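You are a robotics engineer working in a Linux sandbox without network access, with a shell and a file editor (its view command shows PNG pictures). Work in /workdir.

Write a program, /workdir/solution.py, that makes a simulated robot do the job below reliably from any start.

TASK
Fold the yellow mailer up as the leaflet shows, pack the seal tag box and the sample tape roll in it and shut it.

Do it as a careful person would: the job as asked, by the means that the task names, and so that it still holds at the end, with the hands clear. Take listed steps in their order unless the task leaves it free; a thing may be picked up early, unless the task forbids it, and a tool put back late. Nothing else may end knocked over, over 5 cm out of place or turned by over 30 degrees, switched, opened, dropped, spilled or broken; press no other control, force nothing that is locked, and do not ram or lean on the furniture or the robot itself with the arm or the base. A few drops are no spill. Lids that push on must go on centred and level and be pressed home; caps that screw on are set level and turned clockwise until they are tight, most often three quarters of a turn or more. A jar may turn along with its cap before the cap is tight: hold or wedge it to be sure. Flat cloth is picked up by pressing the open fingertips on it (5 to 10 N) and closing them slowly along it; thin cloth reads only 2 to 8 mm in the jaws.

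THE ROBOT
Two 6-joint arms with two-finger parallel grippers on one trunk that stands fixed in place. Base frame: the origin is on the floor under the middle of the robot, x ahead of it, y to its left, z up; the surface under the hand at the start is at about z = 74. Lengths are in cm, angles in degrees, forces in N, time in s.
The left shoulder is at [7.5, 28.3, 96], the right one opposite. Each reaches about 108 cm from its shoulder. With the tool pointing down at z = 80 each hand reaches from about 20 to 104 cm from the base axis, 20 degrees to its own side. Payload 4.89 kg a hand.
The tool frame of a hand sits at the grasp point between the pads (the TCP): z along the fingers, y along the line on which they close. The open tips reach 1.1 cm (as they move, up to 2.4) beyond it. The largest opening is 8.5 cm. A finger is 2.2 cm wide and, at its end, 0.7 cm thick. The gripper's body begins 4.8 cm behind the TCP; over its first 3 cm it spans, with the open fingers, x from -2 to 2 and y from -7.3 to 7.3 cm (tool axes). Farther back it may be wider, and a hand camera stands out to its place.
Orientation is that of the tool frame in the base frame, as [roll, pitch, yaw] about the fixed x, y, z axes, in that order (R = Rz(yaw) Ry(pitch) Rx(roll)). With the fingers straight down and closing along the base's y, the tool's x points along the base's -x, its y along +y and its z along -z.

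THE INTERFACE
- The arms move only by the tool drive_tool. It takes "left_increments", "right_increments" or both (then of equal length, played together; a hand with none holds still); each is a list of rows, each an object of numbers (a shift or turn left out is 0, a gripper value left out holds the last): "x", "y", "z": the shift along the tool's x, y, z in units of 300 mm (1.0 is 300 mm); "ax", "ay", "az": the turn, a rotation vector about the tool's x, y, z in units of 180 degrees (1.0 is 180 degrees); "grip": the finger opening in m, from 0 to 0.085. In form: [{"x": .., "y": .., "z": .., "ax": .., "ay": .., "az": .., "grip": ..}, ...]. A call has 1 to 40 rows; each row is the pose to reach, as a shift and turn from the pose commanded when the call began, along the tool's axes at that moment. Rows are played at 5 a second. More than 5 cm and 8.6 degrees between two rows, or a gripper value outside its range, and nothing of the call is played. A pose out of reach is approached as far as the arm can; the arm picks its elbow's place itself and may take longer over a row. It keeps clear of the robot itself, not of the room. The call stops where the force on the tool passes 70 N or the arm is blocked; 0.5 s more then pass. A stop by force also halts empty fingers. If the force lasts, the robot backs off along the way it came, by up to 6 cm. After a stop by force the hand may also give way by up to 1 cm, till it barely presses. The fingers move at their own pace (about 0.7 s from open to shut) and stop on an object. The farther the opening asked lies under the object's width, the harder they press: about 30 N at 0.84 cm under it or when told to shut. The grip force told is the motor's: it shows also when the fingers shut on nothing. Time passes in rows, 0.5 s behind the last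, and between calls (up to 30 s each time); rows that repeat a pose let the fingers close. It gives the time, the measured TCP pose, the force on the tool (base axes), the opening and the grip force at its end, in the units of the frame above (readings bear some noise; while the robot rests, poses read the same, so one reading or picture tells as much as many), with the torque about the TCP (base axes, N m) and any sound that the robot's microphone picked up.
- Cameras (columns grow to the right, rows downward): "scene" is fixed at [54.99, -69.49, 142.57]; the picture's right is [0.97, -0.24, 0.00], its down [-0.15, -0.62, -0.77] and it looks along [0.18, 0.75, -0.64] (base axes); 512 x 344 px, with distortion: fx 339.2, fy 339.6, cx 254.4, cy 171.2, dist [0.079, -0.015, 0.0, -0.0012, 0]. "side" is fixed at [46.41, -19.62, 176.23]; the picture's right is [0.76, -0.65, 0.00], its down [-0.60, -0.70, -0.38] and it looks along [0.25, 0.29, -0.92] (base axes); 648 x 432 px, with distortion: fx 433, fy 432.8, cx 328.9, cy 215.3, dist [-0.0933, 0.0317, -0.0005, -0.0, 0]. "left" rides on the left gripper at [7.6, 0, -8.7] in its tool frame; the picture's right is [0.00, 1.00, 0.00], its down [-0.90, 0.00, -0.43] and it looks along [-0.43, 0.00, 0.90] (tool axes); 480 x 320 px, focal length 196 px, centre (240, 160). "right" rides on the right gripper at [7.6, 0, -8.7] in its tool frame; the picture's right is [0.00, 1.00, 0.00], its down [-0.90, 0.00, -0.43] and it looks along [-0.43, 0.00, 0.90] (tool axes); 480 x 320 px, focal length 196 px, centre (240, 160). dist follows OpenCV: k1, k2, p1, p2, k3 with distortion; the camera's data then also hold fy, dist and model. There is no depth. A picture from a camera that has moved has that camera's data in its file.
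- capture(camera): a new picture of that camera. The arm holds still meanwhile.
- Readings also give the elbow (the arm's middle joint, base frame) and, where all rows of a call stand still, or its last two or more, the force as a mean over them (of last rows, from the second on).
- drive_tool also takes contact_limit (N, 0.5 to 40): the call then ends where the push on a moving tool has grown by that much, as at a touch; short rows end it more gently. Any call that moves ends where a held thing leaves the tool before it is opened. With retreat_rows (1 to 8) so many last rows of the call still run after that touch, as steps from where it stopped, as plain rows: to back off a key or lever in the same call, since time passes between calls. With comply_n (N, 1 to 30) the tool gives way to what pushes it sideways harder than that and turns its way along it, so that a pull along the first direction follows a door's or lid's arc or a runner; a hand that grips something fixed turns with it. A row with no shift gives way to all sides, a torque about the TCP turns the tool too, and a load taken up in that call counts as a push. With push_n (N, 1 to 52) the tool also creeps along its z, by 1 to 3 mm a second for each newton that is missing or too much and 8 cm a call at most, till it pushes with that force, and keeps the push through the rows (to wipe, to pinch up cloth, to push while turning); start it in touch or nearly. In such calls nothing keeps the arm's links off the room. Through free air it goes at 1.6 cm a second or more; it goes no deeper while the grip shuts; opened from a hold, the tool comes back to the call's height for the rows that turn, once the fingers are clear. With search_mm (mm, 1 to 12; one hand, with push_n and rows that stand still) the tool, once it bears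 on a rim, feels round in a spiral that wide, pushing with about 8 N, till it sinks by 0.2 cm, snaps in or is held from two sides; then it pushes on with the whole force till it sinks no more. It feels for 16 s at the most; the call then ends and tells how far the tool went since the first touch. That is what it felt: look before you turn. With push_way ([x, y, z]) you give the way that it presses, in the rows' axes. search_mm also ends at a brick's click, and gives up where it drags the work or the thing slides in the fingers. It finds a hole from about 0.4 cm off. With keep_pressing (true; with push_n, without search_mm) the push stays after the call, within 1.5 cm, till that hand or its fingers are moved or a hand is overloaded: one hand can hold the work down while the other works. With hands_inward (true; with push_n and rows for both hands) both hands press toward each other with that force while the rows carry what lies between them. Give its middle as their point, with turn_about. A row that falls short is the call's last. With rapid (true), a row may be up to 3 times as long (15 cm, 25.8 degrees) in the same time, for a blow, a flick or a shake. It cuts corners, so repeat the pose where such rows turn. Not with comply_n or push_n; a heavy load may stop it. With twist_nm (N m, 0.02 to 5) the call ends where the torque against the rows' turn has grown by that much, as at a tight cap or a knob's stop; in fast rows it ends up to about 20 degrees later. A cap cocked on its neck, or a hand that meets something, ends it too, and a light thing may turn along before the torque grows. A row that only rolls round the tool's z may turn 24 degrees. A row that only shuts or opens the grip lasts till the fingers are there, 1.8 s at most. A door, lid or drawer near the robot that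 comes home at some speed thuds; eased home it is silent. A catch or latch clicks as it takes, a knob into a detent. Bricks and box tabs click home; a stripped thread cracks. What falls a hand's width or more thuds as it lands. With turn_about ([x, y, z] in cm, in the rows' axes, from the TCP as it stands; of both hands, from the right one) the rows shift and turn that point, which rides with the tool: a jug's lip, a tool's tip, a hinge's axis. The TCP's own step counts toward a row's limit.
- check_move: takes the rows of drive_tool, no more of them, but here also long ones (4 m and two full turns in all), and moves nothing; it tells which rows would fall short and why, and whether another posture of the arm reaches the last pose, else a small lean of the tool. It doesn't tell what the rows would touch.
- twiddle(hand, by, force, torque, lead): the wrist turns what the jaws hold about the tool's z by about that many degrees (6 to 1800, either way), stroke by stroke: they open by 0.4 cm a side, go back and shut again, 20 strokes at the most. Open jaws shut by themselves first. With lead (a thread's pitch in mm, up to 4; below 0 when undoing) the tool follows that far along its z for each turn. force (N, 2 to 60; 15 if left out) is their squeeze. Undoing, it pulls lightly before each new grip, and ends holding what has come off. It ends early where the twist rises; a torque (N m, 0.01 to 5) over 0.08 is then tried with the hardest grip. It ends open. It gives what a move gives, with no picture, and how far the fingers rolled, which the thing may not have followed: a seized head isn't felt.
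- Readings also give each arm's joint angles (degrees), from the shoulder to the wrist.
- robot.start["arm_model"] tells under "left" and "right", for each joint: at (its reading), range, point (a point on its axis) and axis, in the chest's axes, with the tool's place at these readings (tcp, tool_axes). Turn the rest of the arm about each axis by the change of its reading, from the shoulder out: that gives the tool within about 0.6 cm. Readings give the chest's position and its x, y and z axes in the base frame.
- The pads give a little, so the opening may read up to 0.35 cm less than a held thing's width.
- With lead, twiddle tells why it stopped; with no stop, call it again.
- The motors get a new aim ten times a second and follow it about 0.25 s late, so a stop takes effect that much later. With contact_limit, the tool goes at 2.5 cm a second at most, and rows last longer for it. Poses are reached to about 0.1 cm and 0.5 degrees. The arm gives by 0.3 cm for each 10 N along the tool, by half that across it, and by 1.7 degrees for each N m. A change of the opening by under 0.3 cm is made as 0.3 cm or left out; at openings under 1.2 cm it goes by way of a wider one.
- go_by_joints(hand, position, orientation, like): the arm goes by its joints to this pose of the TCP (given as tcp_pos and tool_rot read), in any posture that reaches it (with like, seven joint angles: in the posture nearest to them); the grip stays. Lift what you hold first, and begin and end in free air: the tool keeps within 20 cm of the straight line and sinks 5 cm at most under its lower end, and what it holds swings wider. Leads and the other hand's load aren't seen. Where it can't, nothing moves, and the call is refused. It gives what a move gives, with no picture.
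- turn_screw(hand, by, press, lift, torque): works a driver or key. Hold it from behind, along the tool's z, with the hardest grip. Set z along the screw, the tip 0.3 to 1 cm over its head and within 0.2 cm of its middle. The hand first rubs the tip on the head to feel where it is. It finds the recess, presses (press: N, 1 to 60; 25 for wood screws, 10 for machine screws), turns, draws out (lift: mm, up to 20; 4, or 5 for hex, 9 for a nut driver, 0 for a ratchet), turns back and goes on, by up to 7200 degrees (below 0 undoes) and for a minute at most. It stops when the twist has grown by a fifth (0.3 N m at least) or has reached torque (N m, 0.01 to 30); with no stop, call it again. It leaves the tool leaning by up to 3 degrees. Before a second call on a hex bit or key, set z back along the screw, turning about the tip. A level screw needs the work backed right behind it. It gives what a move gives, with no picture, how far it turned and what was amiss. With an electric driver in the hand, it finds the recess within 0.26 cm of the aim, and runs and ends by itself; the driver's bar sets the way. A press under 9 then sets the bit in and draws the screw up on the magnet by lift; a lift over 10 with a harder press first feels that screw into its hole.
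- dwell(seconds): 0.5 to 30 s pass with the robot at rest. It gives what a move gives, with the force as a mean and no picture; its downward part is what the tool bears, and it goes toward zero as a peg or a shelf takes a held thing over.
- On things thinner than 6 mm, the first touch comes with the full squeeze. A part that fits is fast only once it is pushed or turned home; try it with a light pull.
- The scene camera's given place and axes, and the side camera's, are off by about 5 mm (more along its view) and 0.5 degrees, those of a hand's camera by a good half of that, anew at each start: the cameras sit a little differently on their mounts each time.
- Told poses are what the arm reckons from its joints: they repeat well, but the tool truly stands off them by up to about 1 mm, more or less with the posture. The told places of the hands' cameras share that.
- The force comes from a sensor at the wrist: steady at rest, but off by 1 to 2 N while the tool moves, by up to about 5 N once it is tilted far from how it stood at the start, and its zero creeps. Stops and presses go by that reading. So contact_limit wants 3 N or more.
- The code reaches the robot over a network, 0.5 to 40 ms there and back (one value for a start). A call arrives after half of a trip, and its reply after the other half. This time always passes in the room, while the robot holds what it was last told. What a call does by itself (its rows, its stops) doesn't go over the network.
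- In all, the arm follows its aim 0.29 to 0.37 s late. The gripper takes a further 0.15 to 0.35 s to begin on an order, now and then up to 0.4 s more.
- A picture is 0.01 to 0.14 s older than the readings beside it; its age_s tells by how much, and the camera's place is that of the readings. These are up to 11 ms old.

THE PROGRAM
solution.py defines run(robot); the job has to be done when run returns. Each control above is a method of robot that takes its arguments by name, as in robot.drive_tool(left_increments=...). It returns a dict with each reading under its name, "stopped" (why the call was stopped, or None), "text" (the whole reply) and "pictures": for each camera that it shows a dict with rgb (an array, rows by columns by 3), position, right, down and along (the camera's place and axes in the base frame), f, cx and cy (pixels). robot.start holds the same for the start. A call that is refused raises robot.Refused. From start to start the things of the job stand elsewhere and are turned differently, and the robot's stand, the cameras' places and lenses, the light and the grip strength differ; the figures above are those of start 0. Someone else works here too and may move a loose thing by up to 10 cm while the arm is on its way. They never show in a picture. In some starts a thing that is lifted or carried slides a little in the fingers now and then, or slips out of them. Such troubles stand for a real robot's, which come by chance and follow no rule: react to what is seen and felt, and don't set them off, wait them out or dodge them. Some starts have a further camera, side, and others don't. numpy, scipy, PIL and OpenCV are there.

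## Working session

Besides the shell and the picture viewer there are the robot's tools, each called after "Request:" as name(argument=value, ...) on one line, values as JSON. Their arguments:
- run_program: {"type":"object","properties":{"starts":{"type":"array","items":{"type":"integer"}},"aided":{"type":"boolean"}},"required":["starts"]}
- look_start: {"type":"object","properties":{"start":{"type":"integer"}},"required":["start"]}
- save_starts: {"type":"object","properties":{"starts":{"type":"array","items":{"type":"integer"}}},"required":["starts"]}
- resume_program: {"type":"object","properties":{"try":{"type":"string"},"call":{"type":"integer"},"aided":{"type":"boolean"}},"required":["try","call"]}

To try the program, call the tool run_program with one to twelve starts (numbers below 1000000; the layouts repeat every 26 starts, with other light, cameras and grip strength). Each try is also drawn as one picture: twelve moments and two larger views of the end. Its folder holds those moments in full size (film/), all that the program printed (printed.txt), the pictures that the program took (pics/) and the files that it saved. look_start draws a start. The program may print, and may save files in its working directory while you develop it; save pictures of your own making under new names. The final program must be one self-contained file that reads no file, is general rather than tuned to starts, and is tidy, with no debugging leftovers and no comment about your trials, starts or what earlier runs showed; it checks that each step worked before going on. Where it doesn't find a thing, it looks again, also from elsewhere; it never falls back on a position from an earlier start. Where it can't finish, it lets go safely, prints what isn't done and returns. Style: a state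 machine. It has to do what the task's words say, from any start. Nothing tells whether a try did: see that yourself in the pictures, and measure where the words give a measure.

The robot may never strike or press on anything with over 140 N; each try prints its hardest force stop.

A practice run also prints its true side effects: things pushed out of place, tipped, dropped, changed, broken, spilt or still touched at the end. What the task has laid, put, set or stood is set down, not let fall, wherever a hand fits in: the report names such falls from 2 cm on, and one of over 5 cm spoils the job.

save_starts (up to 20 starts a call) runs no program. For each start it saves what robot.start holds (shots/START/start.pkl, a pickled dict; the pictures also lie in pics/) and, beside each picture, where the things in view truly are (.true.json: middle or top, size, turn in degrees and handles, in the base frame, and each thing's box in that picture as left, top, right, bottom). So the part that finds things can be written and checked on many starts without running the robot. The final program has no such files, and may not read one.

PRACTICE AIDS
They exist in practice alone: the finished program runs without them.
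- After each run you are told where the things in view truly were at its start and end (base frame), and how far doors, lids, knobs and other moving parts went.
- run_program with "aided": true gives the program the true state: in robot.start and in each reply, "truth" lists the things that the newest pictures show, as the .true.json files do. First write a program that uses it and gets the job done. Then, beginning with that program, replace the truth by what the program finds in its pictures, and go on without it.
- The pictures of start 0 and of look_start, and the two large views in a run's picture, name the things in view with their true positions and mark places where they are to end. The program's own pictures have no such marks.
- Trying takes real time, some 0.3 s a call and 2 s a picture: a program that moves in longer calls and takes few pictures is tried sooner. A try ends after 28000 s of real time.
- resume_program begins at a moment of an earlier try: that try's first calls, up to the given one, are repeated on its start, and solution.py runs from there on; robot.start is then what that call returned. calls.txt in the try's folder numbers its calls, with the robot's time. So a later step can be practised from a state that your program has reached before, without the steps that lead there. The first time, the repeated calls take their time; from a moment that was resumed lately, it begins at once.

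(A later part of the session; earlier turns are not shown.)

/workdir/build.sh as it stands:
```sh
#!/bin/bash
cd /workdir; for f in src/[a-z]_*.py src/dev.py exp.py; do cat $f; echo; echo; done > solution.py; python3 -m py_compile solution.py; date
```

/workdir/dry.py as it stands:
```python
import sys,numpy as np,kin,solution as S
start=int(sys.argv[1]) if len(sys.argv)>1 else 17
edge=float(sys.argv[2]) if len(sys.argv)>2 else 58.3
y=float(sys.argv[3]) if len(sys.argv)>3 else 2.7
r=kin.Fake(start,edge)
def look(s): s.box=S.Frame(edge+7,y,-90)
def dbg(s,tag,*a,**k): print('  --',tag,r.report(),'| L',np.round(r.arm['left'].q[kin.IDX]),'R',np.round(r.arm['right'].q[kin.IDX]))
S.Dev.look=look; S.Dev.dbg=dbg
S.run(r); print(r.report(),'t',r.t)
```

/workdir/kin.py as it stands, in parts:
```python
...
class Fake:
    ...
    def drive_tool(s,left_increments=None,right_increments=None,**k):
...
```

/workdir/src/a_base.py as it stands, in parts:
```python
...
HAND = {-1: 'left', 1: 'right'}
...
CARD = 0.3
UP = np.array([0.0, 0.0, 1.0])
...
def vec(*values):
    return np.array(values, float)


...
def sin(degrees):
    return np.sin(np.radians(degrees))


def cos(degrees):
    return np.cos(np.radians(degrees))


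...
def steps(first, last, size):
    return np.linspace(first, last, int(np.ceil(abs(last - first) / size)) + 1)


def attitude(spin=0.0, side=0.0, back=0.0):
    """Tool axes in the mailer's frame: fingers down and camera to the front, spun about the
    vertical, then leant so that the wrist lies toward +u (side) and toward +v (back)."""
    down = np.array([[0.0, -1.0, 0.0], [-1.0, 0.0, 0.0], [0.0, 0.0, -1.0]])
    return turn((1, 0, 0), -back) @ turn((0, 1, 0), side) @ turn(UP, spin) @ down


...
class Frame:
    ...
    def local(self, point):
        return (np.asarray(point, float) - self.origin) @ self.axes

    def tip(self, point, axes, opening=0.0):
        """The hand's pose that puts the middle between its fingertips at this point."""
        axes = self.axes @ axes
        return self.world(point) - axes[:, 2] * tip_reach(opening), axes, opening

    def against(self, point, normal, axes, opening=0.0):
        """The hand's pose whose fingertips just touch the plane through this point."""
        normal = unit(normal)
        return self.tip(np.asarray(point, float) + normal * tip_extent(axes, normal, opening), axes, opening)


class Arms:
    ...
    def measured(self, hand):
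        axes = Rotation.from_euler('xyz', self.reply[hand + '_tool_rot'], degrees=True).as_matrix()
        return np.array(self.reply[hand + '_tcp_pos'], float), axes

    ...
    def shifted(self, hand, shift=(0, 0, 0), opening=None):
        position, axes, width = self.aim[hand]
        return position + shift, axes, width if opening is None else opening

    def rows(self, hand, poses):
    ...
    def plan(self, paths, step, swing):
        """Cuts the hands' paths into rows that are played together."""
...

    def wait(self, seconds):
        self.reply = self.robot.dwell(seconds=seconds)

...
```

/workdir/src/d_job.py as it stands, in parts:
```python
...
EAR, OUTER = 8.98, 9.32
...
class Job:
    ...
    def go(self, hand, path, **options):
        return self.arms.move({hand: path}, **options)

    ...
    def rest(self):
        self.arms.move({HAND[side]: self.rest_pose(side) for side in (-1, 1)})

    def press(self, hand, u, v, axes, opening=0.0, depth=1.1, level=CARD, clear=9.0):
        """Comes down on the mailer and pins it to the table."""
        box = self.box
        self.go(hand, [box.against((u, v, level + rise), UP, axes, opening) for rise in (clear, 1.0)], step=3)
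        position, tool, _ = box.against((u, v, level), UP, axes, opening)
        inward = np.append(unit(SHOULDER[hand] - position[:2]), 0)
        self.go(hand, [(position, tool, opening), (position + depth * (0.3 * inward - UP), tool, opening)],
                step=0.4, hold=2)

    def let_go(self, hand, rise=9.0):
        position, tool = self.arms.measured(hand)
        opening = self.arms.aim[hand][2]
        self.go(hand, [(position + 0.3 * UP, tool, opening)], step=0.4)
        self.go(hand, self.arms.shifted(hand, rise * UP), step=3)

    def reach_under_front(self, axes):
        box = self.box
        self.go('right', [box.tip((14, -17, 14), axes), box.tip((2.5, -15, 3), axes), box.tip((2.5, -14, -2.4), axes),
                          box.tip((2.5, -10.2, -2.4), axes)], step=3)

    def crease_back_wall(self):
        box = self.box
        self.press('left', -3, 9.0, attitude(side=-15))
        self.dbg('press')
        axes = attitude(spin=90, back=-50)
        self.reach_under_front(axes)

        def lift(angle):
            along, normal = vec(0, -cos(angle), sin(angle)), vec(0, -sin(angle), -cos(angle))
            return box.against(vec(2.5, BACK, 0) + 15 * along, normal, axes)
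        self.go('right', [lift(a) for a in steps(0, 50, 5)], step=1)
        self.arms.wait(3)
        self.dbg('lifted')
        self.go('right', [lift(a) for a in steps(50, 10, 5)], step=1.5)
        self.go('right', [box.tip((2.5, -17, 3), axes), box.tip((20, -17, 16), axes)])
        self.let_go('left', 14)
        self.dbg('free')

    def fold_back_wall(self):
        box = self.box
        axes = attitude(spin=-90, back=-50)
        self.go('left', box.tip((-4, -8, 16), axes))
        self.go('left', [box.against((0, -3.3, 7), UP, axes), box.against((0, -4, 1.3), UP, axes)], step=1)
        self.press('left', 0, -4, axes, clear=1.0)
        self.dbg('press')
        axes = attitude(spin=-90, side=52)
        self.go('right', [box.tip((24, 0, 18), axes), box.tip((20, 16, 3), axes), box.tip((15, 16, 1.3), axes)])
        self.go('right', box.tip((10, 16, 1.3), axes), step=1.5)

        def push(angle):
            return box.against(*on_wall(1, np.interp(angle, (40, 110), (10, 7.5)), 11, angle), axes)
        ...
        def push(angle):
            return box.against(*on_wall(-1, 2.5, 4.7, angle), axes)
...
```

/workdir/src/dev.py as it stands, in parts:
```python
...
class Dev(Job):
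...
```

View /workdir/tmp/a.png

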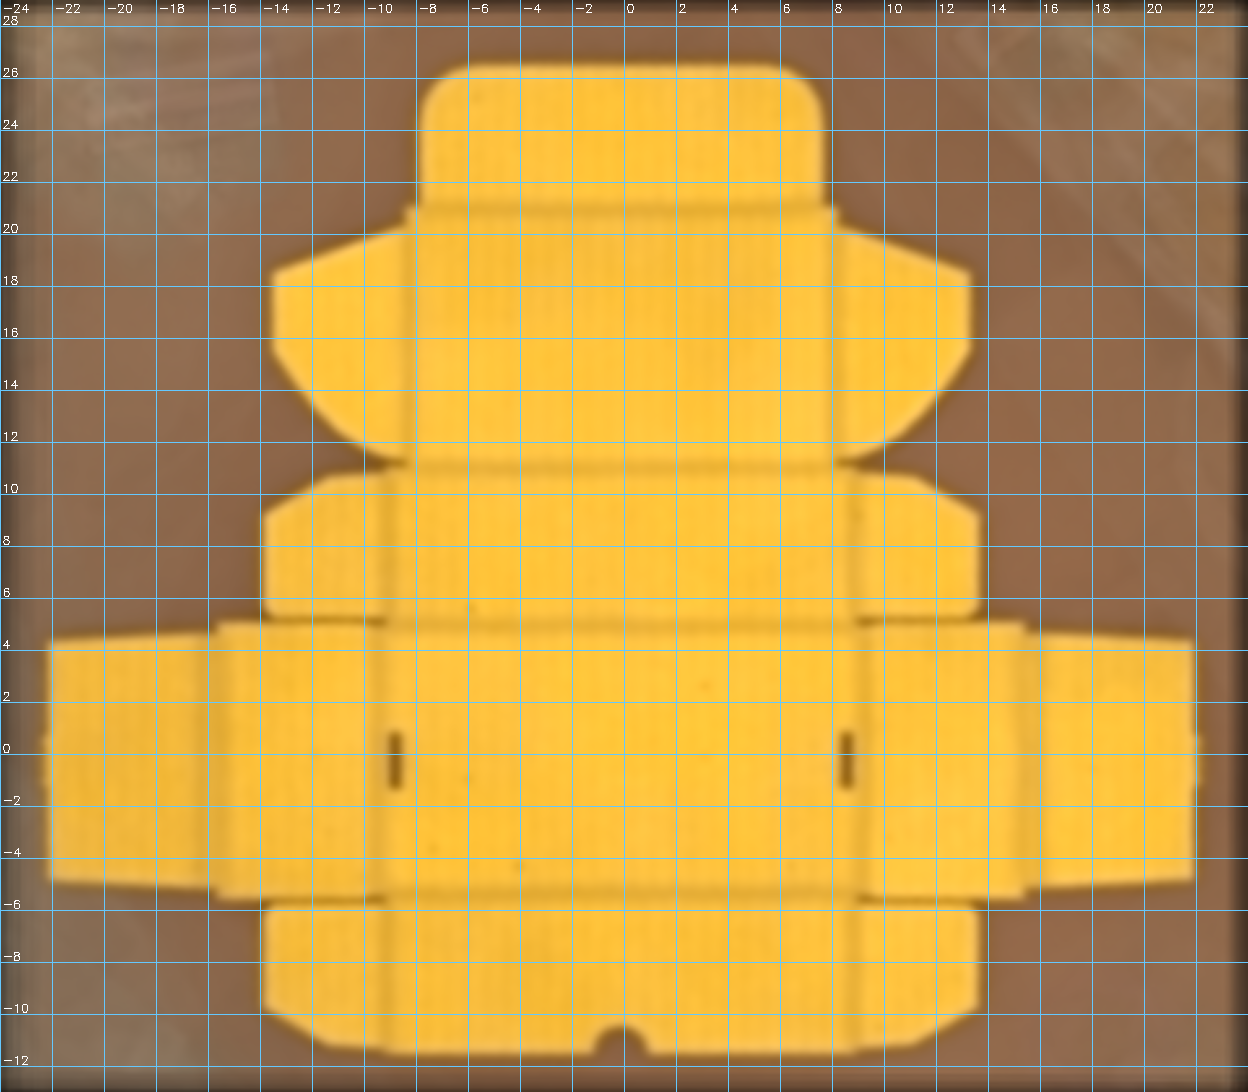

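```bash
cd /workdir
cat >> src/d_job.py <<'EOF'

    def roll_end(self, end):
        box, hand, holder = self.box, HAND[end], HAND[-end]
        self.press(holder, -3 * end, -0.5, attitude(spin=-90 * end, side=-20 * end, back=-8), clear=14)
        axes, opening = attitude(), 6.0

        def back_at(u, z):
            """The inner finger's leading corner at this place."""
            return box.tip((end * (u + opening / 2 + 0.65), 0, z), axes, opening)

        def swung(u, z, radius, angle):
            return back_at(u + radius * cos(angle), z + radius * sin(angle))
        self.go(hand, [back_at(23.4, 8), back_at(23.4, 1)])
        self.go(hand, back_at(23.4, 0.05), step=0.5, hold=2)
        self.dbg('down')
        self.go(hand, back_at(21.4, 0.05), step=0.15, limit=4)
        reach = end * box.local(self.arms.measured(hand)[0])[0] - opening / 2 - 0.65 - OUTER
        print('reach', reach, box.local(self.arms.measured(hand)[0]))
        self.dbg('touch')
        lift = [swung(OUTER, 0.05, reach - np.interp(a, (0, 15, 45, 70, 90), (0.1, 0.2, 0.5, 2.5, 3.0)), a) for a in steps(0, 88, 4)]
        for k in range(0, len(lift), 6):
            self.go(hand, lift[k:k + 6], step=0.8)
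            self.dbg('lift', ('side', 'scene'))
        over = [swung(EAR, 6.3, 3.8, a) for a in steps(90, 178, 11)]
        self.go(hand, over[:5], step=0.7)
        self.dbg('over')
        self.go(hand, over[5:], step=0.7)
        self.dbg('over')
        self.go(hand, [box.tip((end * EAR, 0, z), axes, opening) for z in (6, 2.2)], step=0.7)
        self.dbg('in')
        for width in (3, 1.6, 0.9):
            self.go(hand, box.tip((end * EAR, 0, 2.2), axes, width), hold=4)
            self.dbg('pinch %.1f' % self.arms.opening(hand))
        self.go(hand, box.tip((end * EAR, 0, 2.2), axes, 3), hold=4)
        self.go(hand, box.tip((end * EAR, 0, 10), axes, 3))
        self.let_go(holder, 14)
EOF
cat > exp.py <<'EOF'
def run(robot):
    j=Dev(robot); j.look(); a=j.arms
    j.roll_end(1); j.rest(); j.look()
EOF
./build.sh; python3 dry.py; tail -6 runs/016_start17/calls.txt
```

```text
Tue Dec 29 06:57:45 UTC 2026
  -- down  | L [ 14.  40. 105. 158.  72. -76.] R [  4.  36. 104. 140.  90.   4.]
reach 12.079999999999998 [25.05 -0.    1.89]
  -- touch  | L [ 14.  40. 105. 158.  72. -76.] R [  6.  37. 103. 140.  90.   6.]
  -- lift  | L [ 14.  40. 105. 158.  72. -76.] R [  7.  33. 101. 134.  90.   7.]
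  -- lift  | L [ 14.  40. 105. 158.  72. -76.] R [  9.  31.  98. 129.  90.   9.]
  -- lift  | L [ 14.  40. 105. 158.  72. -76.] R [ 14.  32.  94. 126.  90.  14.]
  -- lift  | L [ 14.  40. 105. 158.  72. -76.] R [ 16.  34.  91. 125.  90.  16.]
  -- over  | L [ 14.  40. 105. 158.  72. -76.] R [ 19.  35.  88. 123.  90.  19.]
  -- over  | L [ 14.  40. 105. 158.  72. -76.] R [ 20.  38.  88. 126.  90.  20.]
  -- in  | L [ 14.  40. 105. 158.  72. -76.] R [ 20.  42.  89. 131.  90.  20.]
  -- pinch 3.0  | L [ 14.  40. 105. 158.  72. -76.] R [ 20.  41.  89. 130.  90.  20.]
  -- pinch 1.6  | L [ 14.  40. 105. 158.  72. -76.] R [ 20.  41.  89. 130.  90.  20.]
  -- pinch 0.9  | L [ 14.  40. 105. 158.  72. -76.] R [ 20.  41.  89. 130.  90.  20.]
 t 42.0
123 247.4 s drive_tool
124 250.2 s drive_tool
125 250.2 s capture
126 250.2 s capture
127 250.2 s capture
128 250.2 s capture
```

Request:
resume_program(try="016_start17", call=124, aided=true)

```text
start 17: the program ran to its end; ended at 298 s after 52 calls; force stops 0; side effects: none; picture: runs/017_start17/film.png
truly, at the start (base frame, cm): yellow mailer middle [73.3, 2.7, 74.1], turned -93.0 degrees; seal tag box middle [83.5, 32.9, 74.8], turned -37.0 degrees; yellow mailer inside top [73.7, 2.7, 74.3], turned -93.0 degrees; sample tape roll middle [74.7, -29.5, 74.9], turned -14.0 degrees; yellow mailer right front ear middle [64.7, -8.2, 74.1], turned to -0.0 degrees (shut 90.0, open 0.0); yellow mailer right inner wall middle [72.4, -16.4, 74.1], turned to -0.0 degrees (shut 90.0, open 0.0); yellow mailer right wall top middle [72.6, -13.1, 74.1], turned to -0.0 degrees (shut 90.0, open 0.0); yellow mailer right outer wall middle [72.7, -9.7, 74.1], turned to -0.0 degrees (shut 90.0, open 0.0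); yellow mailer left inner wall middle [74.2, 21.7, 74.1], turned to -0.0 degrees (shut 90.0, open 0.0); yellow mailer front wall middle [65.1, 3.1, 74.1], turned to 0.0 degrees (shut 90.0, open 0.0); yellow mailer left front ear middle [65.8, 14.3, 74.1], turned to -0.0 degrees (shut 90.0, open 0.0); yellow mailer left wall top middle [74.0, 18.4, 74.1], turned to -0.0 degrees (shut 90.0, open 0.0); yellow mailer left outer wall middle [73.9, 15.1, 74.1], turned to -0.0 degrees (shut 90.0, open 0.0); yellow mailer right back ear middle [80.8, -8.9, 74.1], turned to 0.0 degrees (shut 90.0, open 0.0); yellow mailer left back ear middle [81.9, 13.5, 74.1], turned to 0.0 degrees (shut 90.0, open 0.0); yellow mailer back wall middle [81.5, 2.3, 74.1], turned to -0.0 degrees (shut 90.0, open 0.0)
truly, at the end (base frame, cm): yellow mailer middle [65.3, 3.7, 74.1], turned -88.0 degrees; seal tag box middle [83.5, 32.9, 74.8], turned -37.0 degrees; yellow mailer inside top [65.7, 3.7, 74.3], turned -88.0 degrees; sample tape roll middle [74.7, -29.5, 74.9], turned -14.0 degrees; yellow mailer right lid wing middle [73.4, -5.7, 85.0], turned to 47.0 degrees (shut 90.0, open 0.0); yellow mailer left lid wing middle [74.2, 14.5, 84.4], turned to 0.1 degrees (shut 90.0, open 0.0); yellow mailer right inner wall middle [65.9, -15.3, 74.2], turned to -0.1 degrees (shut 90.0, open 0.0); yellow mailer right front ear middle [61.8, -5.5, 77.6], turned to 86.3 degrees (shut 90.0, open 0.0); yellow mailer left front ear middle [61.1, 12.7, 77.6], turned to 86.3 degrees (shut 90.0, open 0.0); yellow mailer left inner wall middle [64.6, 22.8, 74.2], turned to -0.0 degrees (shut 90.0, open 0.0); yellow mailer right wall top middle [65.8, -12.1, 74.2], turned to -0.1 degrees (shut 90.0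, open 0.0); yellow mailer left wall top middle [64.7, 19.5, 74.2], turned to -0.0 degrees (shut 90.0, open 0.0); yellow mailer right back ear middle [69.8, -5.3, 77.7], turned to 84.7 degrees (shut 90.0, open 0.0); yellow mailer left back ear middle [69.1, 13.0, 77.7], turned to 85.0 degrees (shut 90.0, open 0.0); yellow mailer right outer wall middle [65.7, -8.7, 74.2], turned to 0.1 degrees (shut 90.0, open 0.0); yellow mailer left outer wall middle [64.8, 16.1, 74.2], turned to 0.0 degrees (shut 90.0, open 0.0)
truly, parts that move: yellow mailer right front ear turns from 90 (shut) to 0 (open) degrees: -0 at the start, -1.2 to 147.9 on the way, 86.3 at the end; yellow mailer right inner wall turns from 90 (shut) to 0 (open) degrees: -0 at the start, -0.1 to 4.1 on the way, -0.1 at the end; yellow mailer right wall top turns from 90 (shut) to 0 (open) degrees: -0 at the start, -0.1 to 4.5 on the way, -0.1 at the end; yellow mailer right outer wall turns from 90 (shut) to 0 (open) degrees: -0 at the start, -0 to 6.1 on the way, 0.1 at the end; yellow mailer left inner wall turns from 90 (shut) to 0 (open) degrees: -0 at the start, -0 to -0 on the way, -0 at the end; yellow mailer front wall turns from 90 (shut) to 0 (open) degrees: 0 at the start, 0 to 80.9 on the way, 73.3 at the end; yellow mailer left front ear turns from 90 (shut) to 0 (open) degrees: -0 at the start, -1.2 to 148.4 on the way, 86.3 at the end; yellow mailer left wall top turns from 90 (shut) to 0 (open) degrees: -0 at the start, -0 to -0 on the way, -0 at the end
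LOOK 65.30 3.20 -88.2  lbe=85 lfe=86 rbe=85 rfe=86 rlw=47
  down d[-0.02 -0.03] -0.2 t0 bw=68 fw=73 lbe=85 lfe=86 rbe=85 rfe=86 L [ 4.3  2.8 19.1] R [-0.2 -0.4  1.2] 
   STOP stopped in row 14 (right hand): the force on the tool changed by as much as was asked; the commanded pose now lies on the row's line, as far along as the tool got
reach 12.433237964173962 [25.4  0.   1.9]
  touch d[-0.14 -0.06] 0.2 t0 bw=68 fw=73 lbe=85 lfe=86 rbe=85 rfe=86 L [-1.4 -0.4  2.7] R [ 1.9 -0.1  0.9] stopped in row 14 (right hand): the force on the tool changed by as mu
  lift d[-0.54 -0.  ] -0.0 t0 bw=68 fw=73 lbe=85 lfe=86 rbe=85 rfe=86 L [-0.9  0.5  1.8] R [ 0.2  0.2 -0.2] 
  lift d[-0.54 -0.  ] -0.0 t0 bw=68 fw=73 lbe=85 lfe=86 rbe=85 rfe=86 L [-0.6 -0.2  2.1] R [-0.1 -0.1  0.7] 
  lift d[-0.54 -0.  ] -0.0 t0 bw=68 fw=73 lbe=85 lfe=86 rbe=85 rfe=86 rlw=47 L [-1.  -0.2  2.4] R [ 0.3 -0.1  0.4] 
  lift d[-0.5 -0. ] 0.1 t0 bw=68 fw=73 lbe=85 lfe=86 rbe=85 rfe=86 rlw=47 L [-1.1  0.   2.4] R [ 0.4 -0.3  0.8] 
  over d[-0.5 -0. ] 0.1 t0 bw=68 fw=73 lbe=85 lfe=86 rbe=85 rfe=86 rlw=47 L [-1.   0.1  2.3] R [-0.  -0.2  0.8] 
  over d[-0.5 -0. ] 0.1 t0 bw=68 fw=73 lbe=85 lfe=86 rbe=85 rfe=86 rlw=47 L [-1.   0.2  2.5] R [-0.1 -0.1  1. ] 
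  in d[-0.5 -0. ] 0.1 t0 bw=68 fw=73 lbe=85 lfe=86 rbe=85 rfe=86 rlw=47 L [-0.7  0.3  2.3] R [-0.1 -0.2  1. ] 
  pinch 3.0 d[-0.5 -0. ] 0.1 t0 bw=68 fw=73 lbe=85 lfe=86 rbe=85 rfe=86 rlw=47 L [-0.4  0.   2.2] R [-0.2 -0.1  0.2] 
  pinch 1.6 d[-0.5 -0. ] 0.1 t0 bw=68 fw=73 lbe=85 lfe=86 rbe=85 rfe=86 rlw=47 L [-1.1  0.1  2.3] R [-0.4 -0.2  0.5] 
  pinch 0.9 d[-0.5 -0. ] 0.1 t0 bw=68 fw=73 lbe=85 lfe=86 rbe=85 rfe=86 rlw=47 L [-0.8  0.   2.3] R [-0.3 -0.4  0.4] 
LOOK 65.27 3.70 -87.8  lbe=85 lfe=86 rbe=85 rfe=86 rlw=47
```

```bash
cd /workdir; cat runs/017_start17/printed.txt | head -8
```

```text
LOOK 65.30 3.20 -88.2  lbe=85 lfe=86 rbe=85 rfe=86 rlw=47
  down d[-0.02 -0.03] -0.2 t0 bw=68 fw=73 lbe=85 lfe=86 rbe=85 rfe=86 L [ 4.3  2.8 19.1] R [-0.2 -0.4  1.2] 
   STOP stopped in row 14 (right hand): the force on the tool changed by as much as was asked; the commanded pose now lies on the row's line, as far along as the tool got
reach 12.433237964173962 [25.4  0.   1.9]
  touch d[-0.14 -0.06] 0.2 t0 bw=68 fw=73 lbe=85 lfe=86 rbe=85 rfe=86 L [-1.4 -0.4  2.7] R [ 1.9 -0.1  0.9] stopped in row 14 (right hand): the force on the tool changed by as mu
  lift d[-0.54 -0.  ] -0.0 t0 bw=68 fw=73 lbe=85 lfe=86 rbe=85 rfe=86 L [-0.9  0.5  1.8] R [ 0.2  0.2 -0.2] 
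  lift d[-0.54 -0.  ] -0.0 t0 bw=68 fw=73 lbe=85 lfe=86 rbe=85 rfe=86 L [-0.6 -0.2  2.1] R [-0.1 -0.1  0.7] 
  lift d[-0.54 -0.  ] -0.0 t0 bw=68 fw=73 lbe=85 lfe=86 rbe=85 rfe=86 rlw=47 L [-1.  -0.2  2.4] R [ 0.3 -0.1  0.4] 
```

```bash
cd /workdir
python3 - <<'EOF'
s=open('/workdir/src/a_base.py').read()
s=s.replace('''    def wait(self''','''    def bear_down(self, hand, newtons):
        """Presses straight down with this force, and keeps it up while the other hand works."""
        way = [float(part) for part in self.aim[hand][1].T @ -UP]
        self.reply = self.robot.drive_tool(**{hand + '_increments': self.rows(hand, [self.aim[hand]] * 5)},
                                           push_n=newtons, push_way=way, keep_pressing=True)
        self.settle(hand)

    def settle(self, hand):
        self.aim[hand] = self.measured(hand) + self.aim[hand][2:]

    def wait(self''')
open('/workdir/src/a_base.py','w').write(s)
s=open('/workdir/src/d_job.py').read()
old=s[s.index("    def press("):s.index("    def reach_under_front")]
new='''    def press(self, hand, u, v, axes, opening=0.0, newtons=18, level=CARD, clear=9.0):
        """Comes down on the mailer and pins it to the table."""
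        self.go(hand, [self.box.against((u, v, level + rise), UP, axes, opening) for rise in (clear, 1.0, 0.2)], step=3)
        self.arms.bear_down(hand, newtons)

    def let_go(self, hand, rise=9.0):
        self.arms.settle(hand)
        self.go(hand, [self.arms.shifted(hand, lift * UP) for lift in (0.6, 1.2, 2.5)])
        self.arms.settle(hand)
        self.go(hand, self.arms.shifted(hand, (rise - 1.5) * UP), step=3)

'''
s=s.replace(old,new)
old=s[s.index("        axes, opening = attitude(), 6.0"):s.index("        self.dbg('in')")]
new='''        self.dbg('press')
        axes, opening = attitude(), 6.0

        def face_at(u, z):
            return box.tip((end * (u + 0.65), 0, z), axes)
        self.go(hand, [face_at(23.2, 8), face_at(23.2, 1)])
        self.go(hand, face_at(23.2, 0.05), step=0.5, hold=2)
        self.dbg('down')
        self.go(hand, face_at(21.4, 0.05), step=0.15, limit=4)
        reach = end * box.local(self.arms.measured(hand)[0])[0] - 0.65 - OUTER
        print('reach', reach, box.local(self.arms.measured(hand)[0]))
        self.dbg('touch')
        lift = []
        for a in steps(0, 88, 4):
            radius = reach - np.interp(a, (0, 15, 45, 70, 90), (0.1, 0.2, 0.5, 2.5, 2.8))
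            lift.append(face_at(OUTER + radius * cos(a), 0.05 + radius * sin(a)))
        for k in range(0, len(lift), 6):
            self.go(hand, lift[k:k + 6], step=0.8)
            self.dbg('lift', ('side', 'scene', 'right'))
        self.go(hand, [box.tip((end * EAR, 0, 10), axes), box.tip((end * EAR, 0, 9), axes, opening)], step=0.3, hold=3)
        self.dbg('over', ('side', 'scene', 'right'))
        self.go(hand, box.tip((end * EAR, 0, 6), axes, opening), step=0.7)
        self.dbg('over', ('side', 'scene', 'right'))
        self.go(hand, box.tip((end * EAR, 0, 2.2), axes, opening), step=0.7)
'''
s=s.replace(old,new)
s=s.replace("self.dbg('pinch %.1f' % self.arms.opening(hand))","self.dbg('pinch %.1f' % self.arms.opening(hand), ('side', 'scene', 'right'))")
open('/workdir/src/d_job.py','w').write(s)
EOF
./build.sh; python3 dry.py | tail -2
```

```text
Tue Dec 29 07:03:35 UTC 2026
  -- pinch 0.9  | L [ 14.  39. 104. 156.  72. -76.] R [ 20.  41.  89. 130.  90.  20.]
 t 41.800000000000004
```

Request:
resume_program(try="016_start17", call=124, aided=true)

```text
start 17: the program ran to its end; ended at 297 s after 63 calls; force stops 0; side effects: none; picture: runs/018_start17/film.png
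truly, at the start (base frame, cm): yellow mailer middle [73.3, 2.7, 74.1], turned -93.0 degrees; seal tag box middle [83.5, 32.9, 74.8], turned -37.0 degrees; yellow mailer inside top [73.7, 2.7, 74.3], turned -93.0 degrees; sample tape roll middle [74.7, -29.5, 74.9], turned -14.0 degrees; yellow mailer right front ear middle [64.7, -8.2, 74.1], turned to -0.0 degrees (shut 90.0, open 0.0); yellow mailer right inner wall middle [72.4, -16.4, 74.1], turned to -0.0 degrees (shut 90.0, open 0.0); yellow mailer right wall top middle [72.6, -13.1, 74.1], turned to -0.0 degrees (shut 90.0, open 0.0); yellow mailer right outer wall middle [72.7, -9.7, 74.1], turned to -0.0 degrees (shut 90.0, open 0.0); yellow mailer left inner wall middle [74.2, 21.7, 74.1], turned to -0.0 degrees (shut 90.0, open 0.0); yellow mailer front wall middle [65.1, 3.1, 74.1], turned to 0.0 degrees (shut 90.0, open 0.0); yellow mailer left front ear middle [65.8, 14.3, 74.1], turned to -0.0 degrees (shut 90.0, open 0.0); yellow mailer left wall top middle [74.0, 18.4, 74.1], turned to -0.0 degrees (shut 90.0, open 0.0); yellow mailer left outer wall middle [73.9, 15.1, 74.1], turned to -0.0 degrees (shut 90.0, open 0.0); yellow mailer right back ear middle [80.8, -8.9, 74.1], turned to 0.0 degrees (shut 90.0, open 0.0); yellow mailer left back ear middle [81.9, 13.5, 74.1], turned to 0.0 degrees (shut 90.0, open 0.0); yellow mailer back wall middle [81.5, 2.3, 74.1], turned to -0.0 degrees (shut 90.0, open 0.0)
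truly, at the end (base frame, cm): yellow mailer middle [65.3, 3.2, 74.1], turned -88.0 degrees; seal tag box middle [83.5, 32.9, 74.8], turned -37.0 degrees; yellow mailer inside top [65.7, 3.2, 74.3], turned -88.0 degrees; sample tape roll middle [74.7, -29.5, 74.9], turned -14.0 degrees; yellow mailer right lid wing middle [73.4, -6.2, 85.0], turned to 47.0 degrees (shut 90.0, open 0.0); yellow mailer left lid wing middle [74.3, 13.9, 84.4], turned to 0.1 degrees (shut 90.0, open 0.0); yellow mailer right front ear middle [61.8, -6.0, 77.6], turned to 86.3 degrees (shut 90.0, open 0.0); yellow mailer right inner wall middle [65.9, -15.8, 74.2], turned to 0.1 degrees (shut 90.0, open 0.0); yellow mailer left front ear middle [61.2, 12.2, 77.6], turned to 86.4 degrees (shut 90.0, open 0.0); yellow mailer left inner wall middle [64.7, 22.3, 74.2], turned to -0.0 degrees (shut 90.0, open 0.0); yellow mailer right wall top middle [65.8, -12.6, 74.2], turned to 0.1 degrees (shut 90.0, open 0.0); yellow mailer left wall top middle [64.8, 19.0, 74.2], turned to -0.0 degrees (shut 90.0, open 0.0); yellow mailer right back ear middle [69.8, -5.8, 77.7], turned to 84.8 degrees (shut 90.0, open 0.0); yellow mailer left back ear middle [69.2, 12.5, 77.7], turned to 85.1 degrees (shut 90.0, open 0.0); yellow mailer right outer wall middle [65.7, -9.2, 74.2], turned to 0.1 degrees (shut 90.0, open 0.0); yellow mailer left outer wall middle [64.9, 15.6, 74.2], turned to 0.0 degrees (shut 90.0, open 0.0)
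truly, parts that move: yellow mailer right front ear turns from 90 (shut) to 0 (open) degrees: -0 at the start, -0 to 86.7 on the way, 86.3 at the end; yellow mailer right inner wall turns from 90 (shut) to 0 (open) degrees: -0 at the start, -0 to 0.1 on the way, 0.1 at the end; yellow mailer right wall top turns from 90 (shut) to 0 (open) degrees: -0 at the start, -0 to 0.1 on the way, 0.1 at the end; yellow mailer right outer wall turns from 90 (shut) to 0 (open) degrees: -0 at the start, -0 to 0.2 on the way, 0.1 at the end; yellow mailer left inner wall turns from 90 (shut) to 0 (open) degrees: -0 at the start, -0 to -0 on the way, -0 at the end; yellow mailer front wall turns from 90 (shut) to 0 (open) degrees: 0 at the start, 0 to 73.3 on the way, 73.3 at the end; yellow mailer left front ear turns from 90 (shut) to 0 (open) degrees: -0 at the start, -0 to 86.4 on the way, 86.4 at the end; yellow mailer left wall top turns from 90 (shut) to 0 (open) degrees: -0 at the start, -0 to -0 on the way, -0 at the end
LOOK 65.30 3.20 -88.2  lbe=85 lfe=86 rbe=85 rfe=86 rlw=47
  press d[0.   0.02] 0.1 t0 bw=68 fw=73 lbe=85 lfe=86 rbe=85 rfe=86 L [-1.7 -4.3 18.2] R [-0.4 -0.1  0.3] 
  down d[0.   0.02] 0.1 t0 bw=68 fw=73 lbe=85 lfe=86 rbe=85 rfe=86 L [-1.6 -3.8 18.2] R [-0.2 -0.4  0.5] 
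   STOP stopped in row 11 (right hand): the force on the tool changed by as much as was asked; the commanded pose now lies on the row's line, as far along as the tool got
reach 12.921963573660438 [22.89  0.    2.5 ]
  touch d[0.   0.02] 0.1 t0 bw=68 fw=73 lbe=85 lfe=86 rbe=85 rfe=86 L [-1.6 -3.9 18.3] R [1.3 0.8 0.7] stopped in row 11 (right hand): the force on the tool changed by as mu
  lift d[0.   0.02] 0.1 t0 bw=68 fw=73 lbe=85 lfe=86 rbe=85 rfe=86 L [-1.5 -3.8 18.1] R [-0.5  0.   0.2] 
  lift d[0.   0.02] 0.1 t0 bw=68 fw=73 lbe=85 lfe=86 rbe=85 rfe=86 rlw=47 L [-1.2 -3.9 18.1] R [0.1 0.1 0.4] 
  lift d[0.   0.02] 0.1 t0 bw=68 fw=73 lbe=85 lfe=86 rbe=85 rfe=86 rlw=47 L [-2.  -3.8 18. ] R [-0.1 -0.1  0.1] 
  lift d[0.   0.02] 0.1 t0 bw=68 fw=73 lbe=85 lfe=86 rbe=85 rfe=86 rlw=47 L [-1.5 -3.6 17.8] R [-0.  -0.4  0.4] 
  over d[0.   0.02] 0.1 t0 bw=68 fw=73 lbe=85 lfe=86 rbe=85 rfe=86 rlw=47 L [-1.5 -3.3 17.9] R [ 0.1 -0.1  1. ] 
  over d[0.   0.02] 0.1 t0 bw=68 fw=73 lbe=85 lfe=86 rbe=85 rfe=86 rlw=47 L [-1.3 -3.8 18.2] R [-0.4 -0.2  0.5] 
  in d[0.   0.02] 0.1 t0 bw=68 fw=73 lbe=85 lfe=86 rbe=85 rfe=86 rlw=47 L [-1.6 -3.6 18.3] R [-0.2 -0.4  0.7] 
  pinch 3.0 d[0.   0.02] 0.1 t0 bw=68 fw=73 lbe=85 lfe=86 rbe=85 rfe=86 rlw=47 L [-1.4 -2.8 18. ] R [ 0.1 -0.1  0.5] 
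  pinch 1.6 d[0.   0.02] 0.1 t0 bw=68 fw=73 lbe=85 lfe=86 rbe=85 rfe=86 rlw=47 L [-1.6 -2.9 17.8] R [-0.1 -0.1  0.5] 
  pinch 0.9 d[0.   0.02] 0.1 t0 bw=68 fw=73 lbe=85 lfe=86 rbe=87 rfe=87 rlw=47 L [-1.6 -3.  18. ] R [ 0.3 -0.   0.6] 
LOOK 65.30 3.23 -88.2  lbe=85 lfe=86 rbe=85 rfe=86 rlw=47
```

```bash
cd /workdir; cat runs/018_start17/printed.txt | head -3
```

```text
LOOK 65.30 3.20 -88.2  lbe=85 lfe=86 rbe=85 rfe=86 rlw=47
  press d[0.   0.02] 0.1 t0 bw=68 fw=73 lbe=85 lfe=86 rbe=85 rfe=86 L [-1.7 -4.3 18.2] R [-0.4 -0.1  0.3] 
  down d[0.   0.02] 0.1 t0 bw=68 fw=73 lbe=85 lfe=86 rbe=85 rfe=86 L [-1.6 -3.8 18.2] R [-0.2 -0.4  0.5] 
```

```bash
cd /workdir && python3 - <<'EOF'
s=open('/workdir/src/a_base.py').read()
old=s[s.index("    def bear_down("):s.index("    def settle(")]
new='''    def push(self, hand, direction, newtons, path=(), step=0.5, keep=False):
        """Presses this way with this force while the hand follows the path."""
        poses = [self.aim[hand]] * 5 + (self.plan({hand: list(path)}, step, 8)[hand] if path else [])
        way = [float(part) for part in self.aim[hand][1].T @ direction]
        self.reply = self.robot.drive_tool(**{hand + '_increments': self.rows(hand, poses)},
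                                           push_n=newtons, push_way=way, keep_pressing=keep)
        self.settle(hand)

'''
s=s.replace(old,new)
open('/workdir/src/a_base.py','w').write(s)
s=open('/workdir/src/d_job.py').read()
s=s.replace("self.arms.bear_down(hand, newtons)","self.arms.push(hand, -UP, newtons, keep=True)")
old=s[s.index("        self.go(hand, face_at(21.4, 0.05)"):s.index("        self.go(hand, [box.tip((end * EAR, 0, 10), axes)")]
new='''        def swung(angle):
            radius = np.interp(angle, (0, 30, 45, 70, 90), (13.0, 12.9, 12.4, 10.5, 10.2))
            return face_at(OUTER + radius * cos(angle), 0.05 + radius * sin(angle))
        self.go(hand, face_at(22.5, 0.05), step=0.3, hold=1)
        self.arms.push(hand, box.axes @ vec(-end, 0, 0), 6, [swung(a) for a in steps(0, 30, 1.5)])
        print(box.local(self.arms.measured(hand)[0]))
        self.dbg('lift', ('side', 'scene', 'right'))
        self.go(hand, [swung(a) for a in steps(34, 60, 4)], step=0.9)
        self.dbg('lift', ('side', 'scene', 'right'))
        self.go(hand, [swung(a) for a in steps(64, 88, 4)], step=0.9)
        self.dbg('lift', ('side', 'scene', 'right'))
'''
s=s.replace(old,new)
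open('/workdir/src/d_job.py','w').write(s)
EOF
./build.sh; python3 dry.py | tail -2
```

```text
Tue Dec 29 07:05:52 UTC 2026
  -- pinch 0.9  | L [ 14.  39. 104. 156.  72. -76.] R [ 20.  41.  89. 130.  90.  20.]
 t 40.3
```

Request:
resume_program(try="016_start17", call=124, aided=true)

```text
start 17: the program ran to its end; ended at 296 s after 57 calls; force stops 0; side effects: none; picture: runs/019_start17/film.png
truly, at the start (base frame, cm): yellow mailer middle [73.3, 2.7, 74.1], turned -93.0 degrees; seal tag box middle [83.5, 32.9, 74.8], turned -37.0 degrees; yellow mailer inside top [73.7, 2.7, 74.3], turned -93.0 degrees; sample tape roll middle [74.7, -29.5, 74.9], turned -14.0 degrees; yellow mailer right front ear middle [64.7, -8.2, 74.1], turned to -0.0 degrees (shut 90.0, open 0.0); yellow mailer right inner wall middle [72.4, -16.4, 74.1], turned to -0.0 degrees (shut 90.0, open 0.0); yellow mailer right wall top middle [72.6, -13.1, 74.1], turned to -0.0 degrees (shut 90.0, open 0.0); yellow mailer right outer wall middle [72.7, -9.7, 74.1], turned to -0.0 degrees (shut 90.0, open 0.0); yellow mailer left inner wall middle [74.2, 21.7, 74.1], turned to -0.0 degrees (shut 90.0, open 0.0); yellow mailer front wall middle [65.1, 3.1, 74.1], turned to 0.0 degrees (shut 90.0, open 0.0); yellow mailer left front ear middle [65.8, 14.3, 74.1], turned to -0.0 degrees (shut 90.0, open 0.0); yellow mailer left wall top middle [74.0, 18.4, 74.1], turned to -0.0 degrees (shut 90.0, open 0.0); yellow mailer left outer wall middle [73.9, 15.1, 74.1], turned to -0.0 degrees (shut 90.0, open 0.0); yellow mailer right back ear middle [80.8, -8.9, 74.1], turned to 0.0 degrees (shut 90.0, open 0.0); yellow mailer left back ear middle [81.9, 13.5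, 74.1], turned to 0.0 degrees (shut 90.0, open 0.0); yellow mailer back wall middle [81.5, 2.3, 74.1], turned to -0.0 degrees (shut 90.0, open 0.0)
truly, at the end (base frame, cm): yellow mailer middle [65.3, 3.2, 74.1], turned -88.0 degrees; seal tag box middle [83.5, 32.9, 74.8], turned -37.0 degrees; yellow mailer inside top [65.7, 3.2, 74.3], turned -88.0 degrees; sample tape roll middle [74.7, -29.5, 74.9], turned -14.0 degrees; yellow mailer right lid wing middle [73.4, -6.2, 85.0], turned to 47.0 degrees (shut 90.0, open 0.0); yellow mailer left lid wing middle [74.3, 14.0, 84.4], turned to 0.1 degrees (shut 90.0, open 0.0); yellow mailer right inner wall middle [65.9, -15.8, 74.2], turned to -0.1 degrees (shut 90.0, open 0.0); yellow mailer right front ear middle [61.8, -6.0, 77.6], turned to 86.3 degrees (shut 90.0, open 0.0); yellow mailer left front ear middle [61.2, 12.2, 77.6], turned to 86.4 degrees (shut 90.0, open 0.0); yellow mailer left inner wall middle [64.7, 22.3, 74.2], turned to -0.0 degrees (shut 90.0, open 0.0); yellow mailer right wall top middle [65.8, -12.5, 74.2], turned to -0.3 degrees (shut 90.0, open 0.0); yellow mailer left wall top middle [64.8, 19.0, 74.2], turned to -0.0 degrees (shut 90.0, open 0.0); yellow mailer right back ear middle [69.8, -5.8, 77.7], turned to 84.8 degrees (shut 90.0, open 0.0); yellow mailer left back ear middle [69.2, 12.5, 77.7], turned to 85.1 degrees (shut 90.0, open 0.0); yellow mailer right outer wall middle [65.7, -9.2, 74.2], turned to 0.3 degrees (shut 90.0, open 0.0); yellow mailer left outer wall middle [64.9, 15.6, 74.2], turned to 0.0 degrees (shut 90.0, open 0.0)
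truly, parts that move: yellow mailer right front ear turns from 90 (shut) to 0 (open) degrees: -0 at the start, -0 to 86.3 on the way, 86.3 at the end; yellow mailer right inner wall turns from 90 (shut) to 0 (open) degrees: -0 at the start, -0.1 to -0 on the way, -0.1 at the end; yellow mailer right wall top turns from 90 (shut) to 0 (open) degrees: -0 at the start, -0.3 to -0 on the way, -0.3 at the end; yellow mailer right outer wall turns from 90 (shut) to 0 (open) degrees: -0 at the start, -0 to 0.3 on the way, 0.3 at the end; yellow mailer left inner wall turns from 90 (shut) to 0 (open) degrees: -0 at the start, -0 to -0 on the way, -0 at the end; yellow mailer front wall turns from 90 (shut) to 0 (open) degrees: 0 at the start, 0 to 73.3 on the way, 73.3 at the end; yellow mailer left front ear turns from 90 (shut) to 0 (open) degrees: -0 at the start, -0 to 86.4 on the way, 86.4 at the end; yellow mailer left wall top turns from 90 (shut) to 0 (open) degrees: -0 at the start, -0 to -0 on the way, -0 at the end
LOOK 65.30 3.20 -88.2  lbe=85 lfe=86 rbe=85 rfe=86 rlw=47
  press d[0.   0.02] 0.1 t0 bw=68 fw=73 lbe=85 lfe=86 rbe=85 rfe=86 L [-1.2 -4.4 18.1] R [-0.1 -0.2  0.4] 
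  down d[0.   0.02] 0.1 t0 bw=68 fw=73 lbe=85 lfe=86 rbe=85 rfe=86 L [-1.6 -4.4 17.7] R [-0.3 -0.2  0.5] 
[19.7  -0.03  8.94]
  lift d[0.   0.02] 0.1 t0 bw=68 fw=73 lbe=85 lfe=86 rbe=85 rfe=86 rlw=47 L [-1.8 -4.  17.6] R [-0.2 -0.1  0.5] 
  lift d[0.   0.02] 0.1 t0 bw=68 fw=73 lbe=85 lfe=86 rbe=85 rfe=86 rlw=47 L [-1.4 -4.2 17.5] R [ 0.3 -0.2  0.4] 
  lift d[0.   0.02] 0.1 t0 bw=68 fw=73 lbe=85 lfe=86 rbe=85 rfe=86 rlw=47 L [-1.5 -4.4 17.9] R [ 0.3 -0.2  0.4] 
  over d[0.   0.02] 0.1 t0 bw=68 fw=73 lbe=85 lfe=86 rbe=85 rfe=86 rlw=47 L [-1.6 -4.2 17.6] R [-0.2 -0.3  0.7] 
  over d[0.   0.02] 0.1 t0 bw=68 fw=73 lbe=85 lfe=86 rbe=85 rfe=86 rlw=47 L [-1.8 -3.3 17.8] R [-0.4  0.3  0.4] 
  in d[0.   0.02] 0.1 t0 bw=68 fw=73 lbe=85 lfe=86 rbe=85 rfe=86 rlw=47 L [-1.4 -3.7 17.9] R [-0.2 -0.2  1. ] 
  pinch 3.0 d[0.   0.02] 0.1 t0 bw=68 fw=73 lbe=85 lfe=86 rbe=85 rfe=86 rlw=47 L [-1.8 -3.9 18.1] R [ 0.1 -0.2  0.2] 
  pinch 1.6 d[0.   0.02] 0.1 t0 bw=68 fw=73 lbe=85 lfe=86 rbe=85 rfe=86 rlw=47 L [-1.6 -3.6 17.8] R [-0.1 -0.3  0.5] 
  pinch 0.9 d[0.   0.02] 0.1 t0 bw=68 fw=73 lbe=85 lfe=86 rbe=86 rfe=86 rlw=47 L [-1.5 -3.8 18.1] R [ 0.1 -0.2  0.6] 
LOOK 65.30 3.23 -88.2  lbe=85 lfe=86 rbe=85 rfe=86 rlw=47
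```

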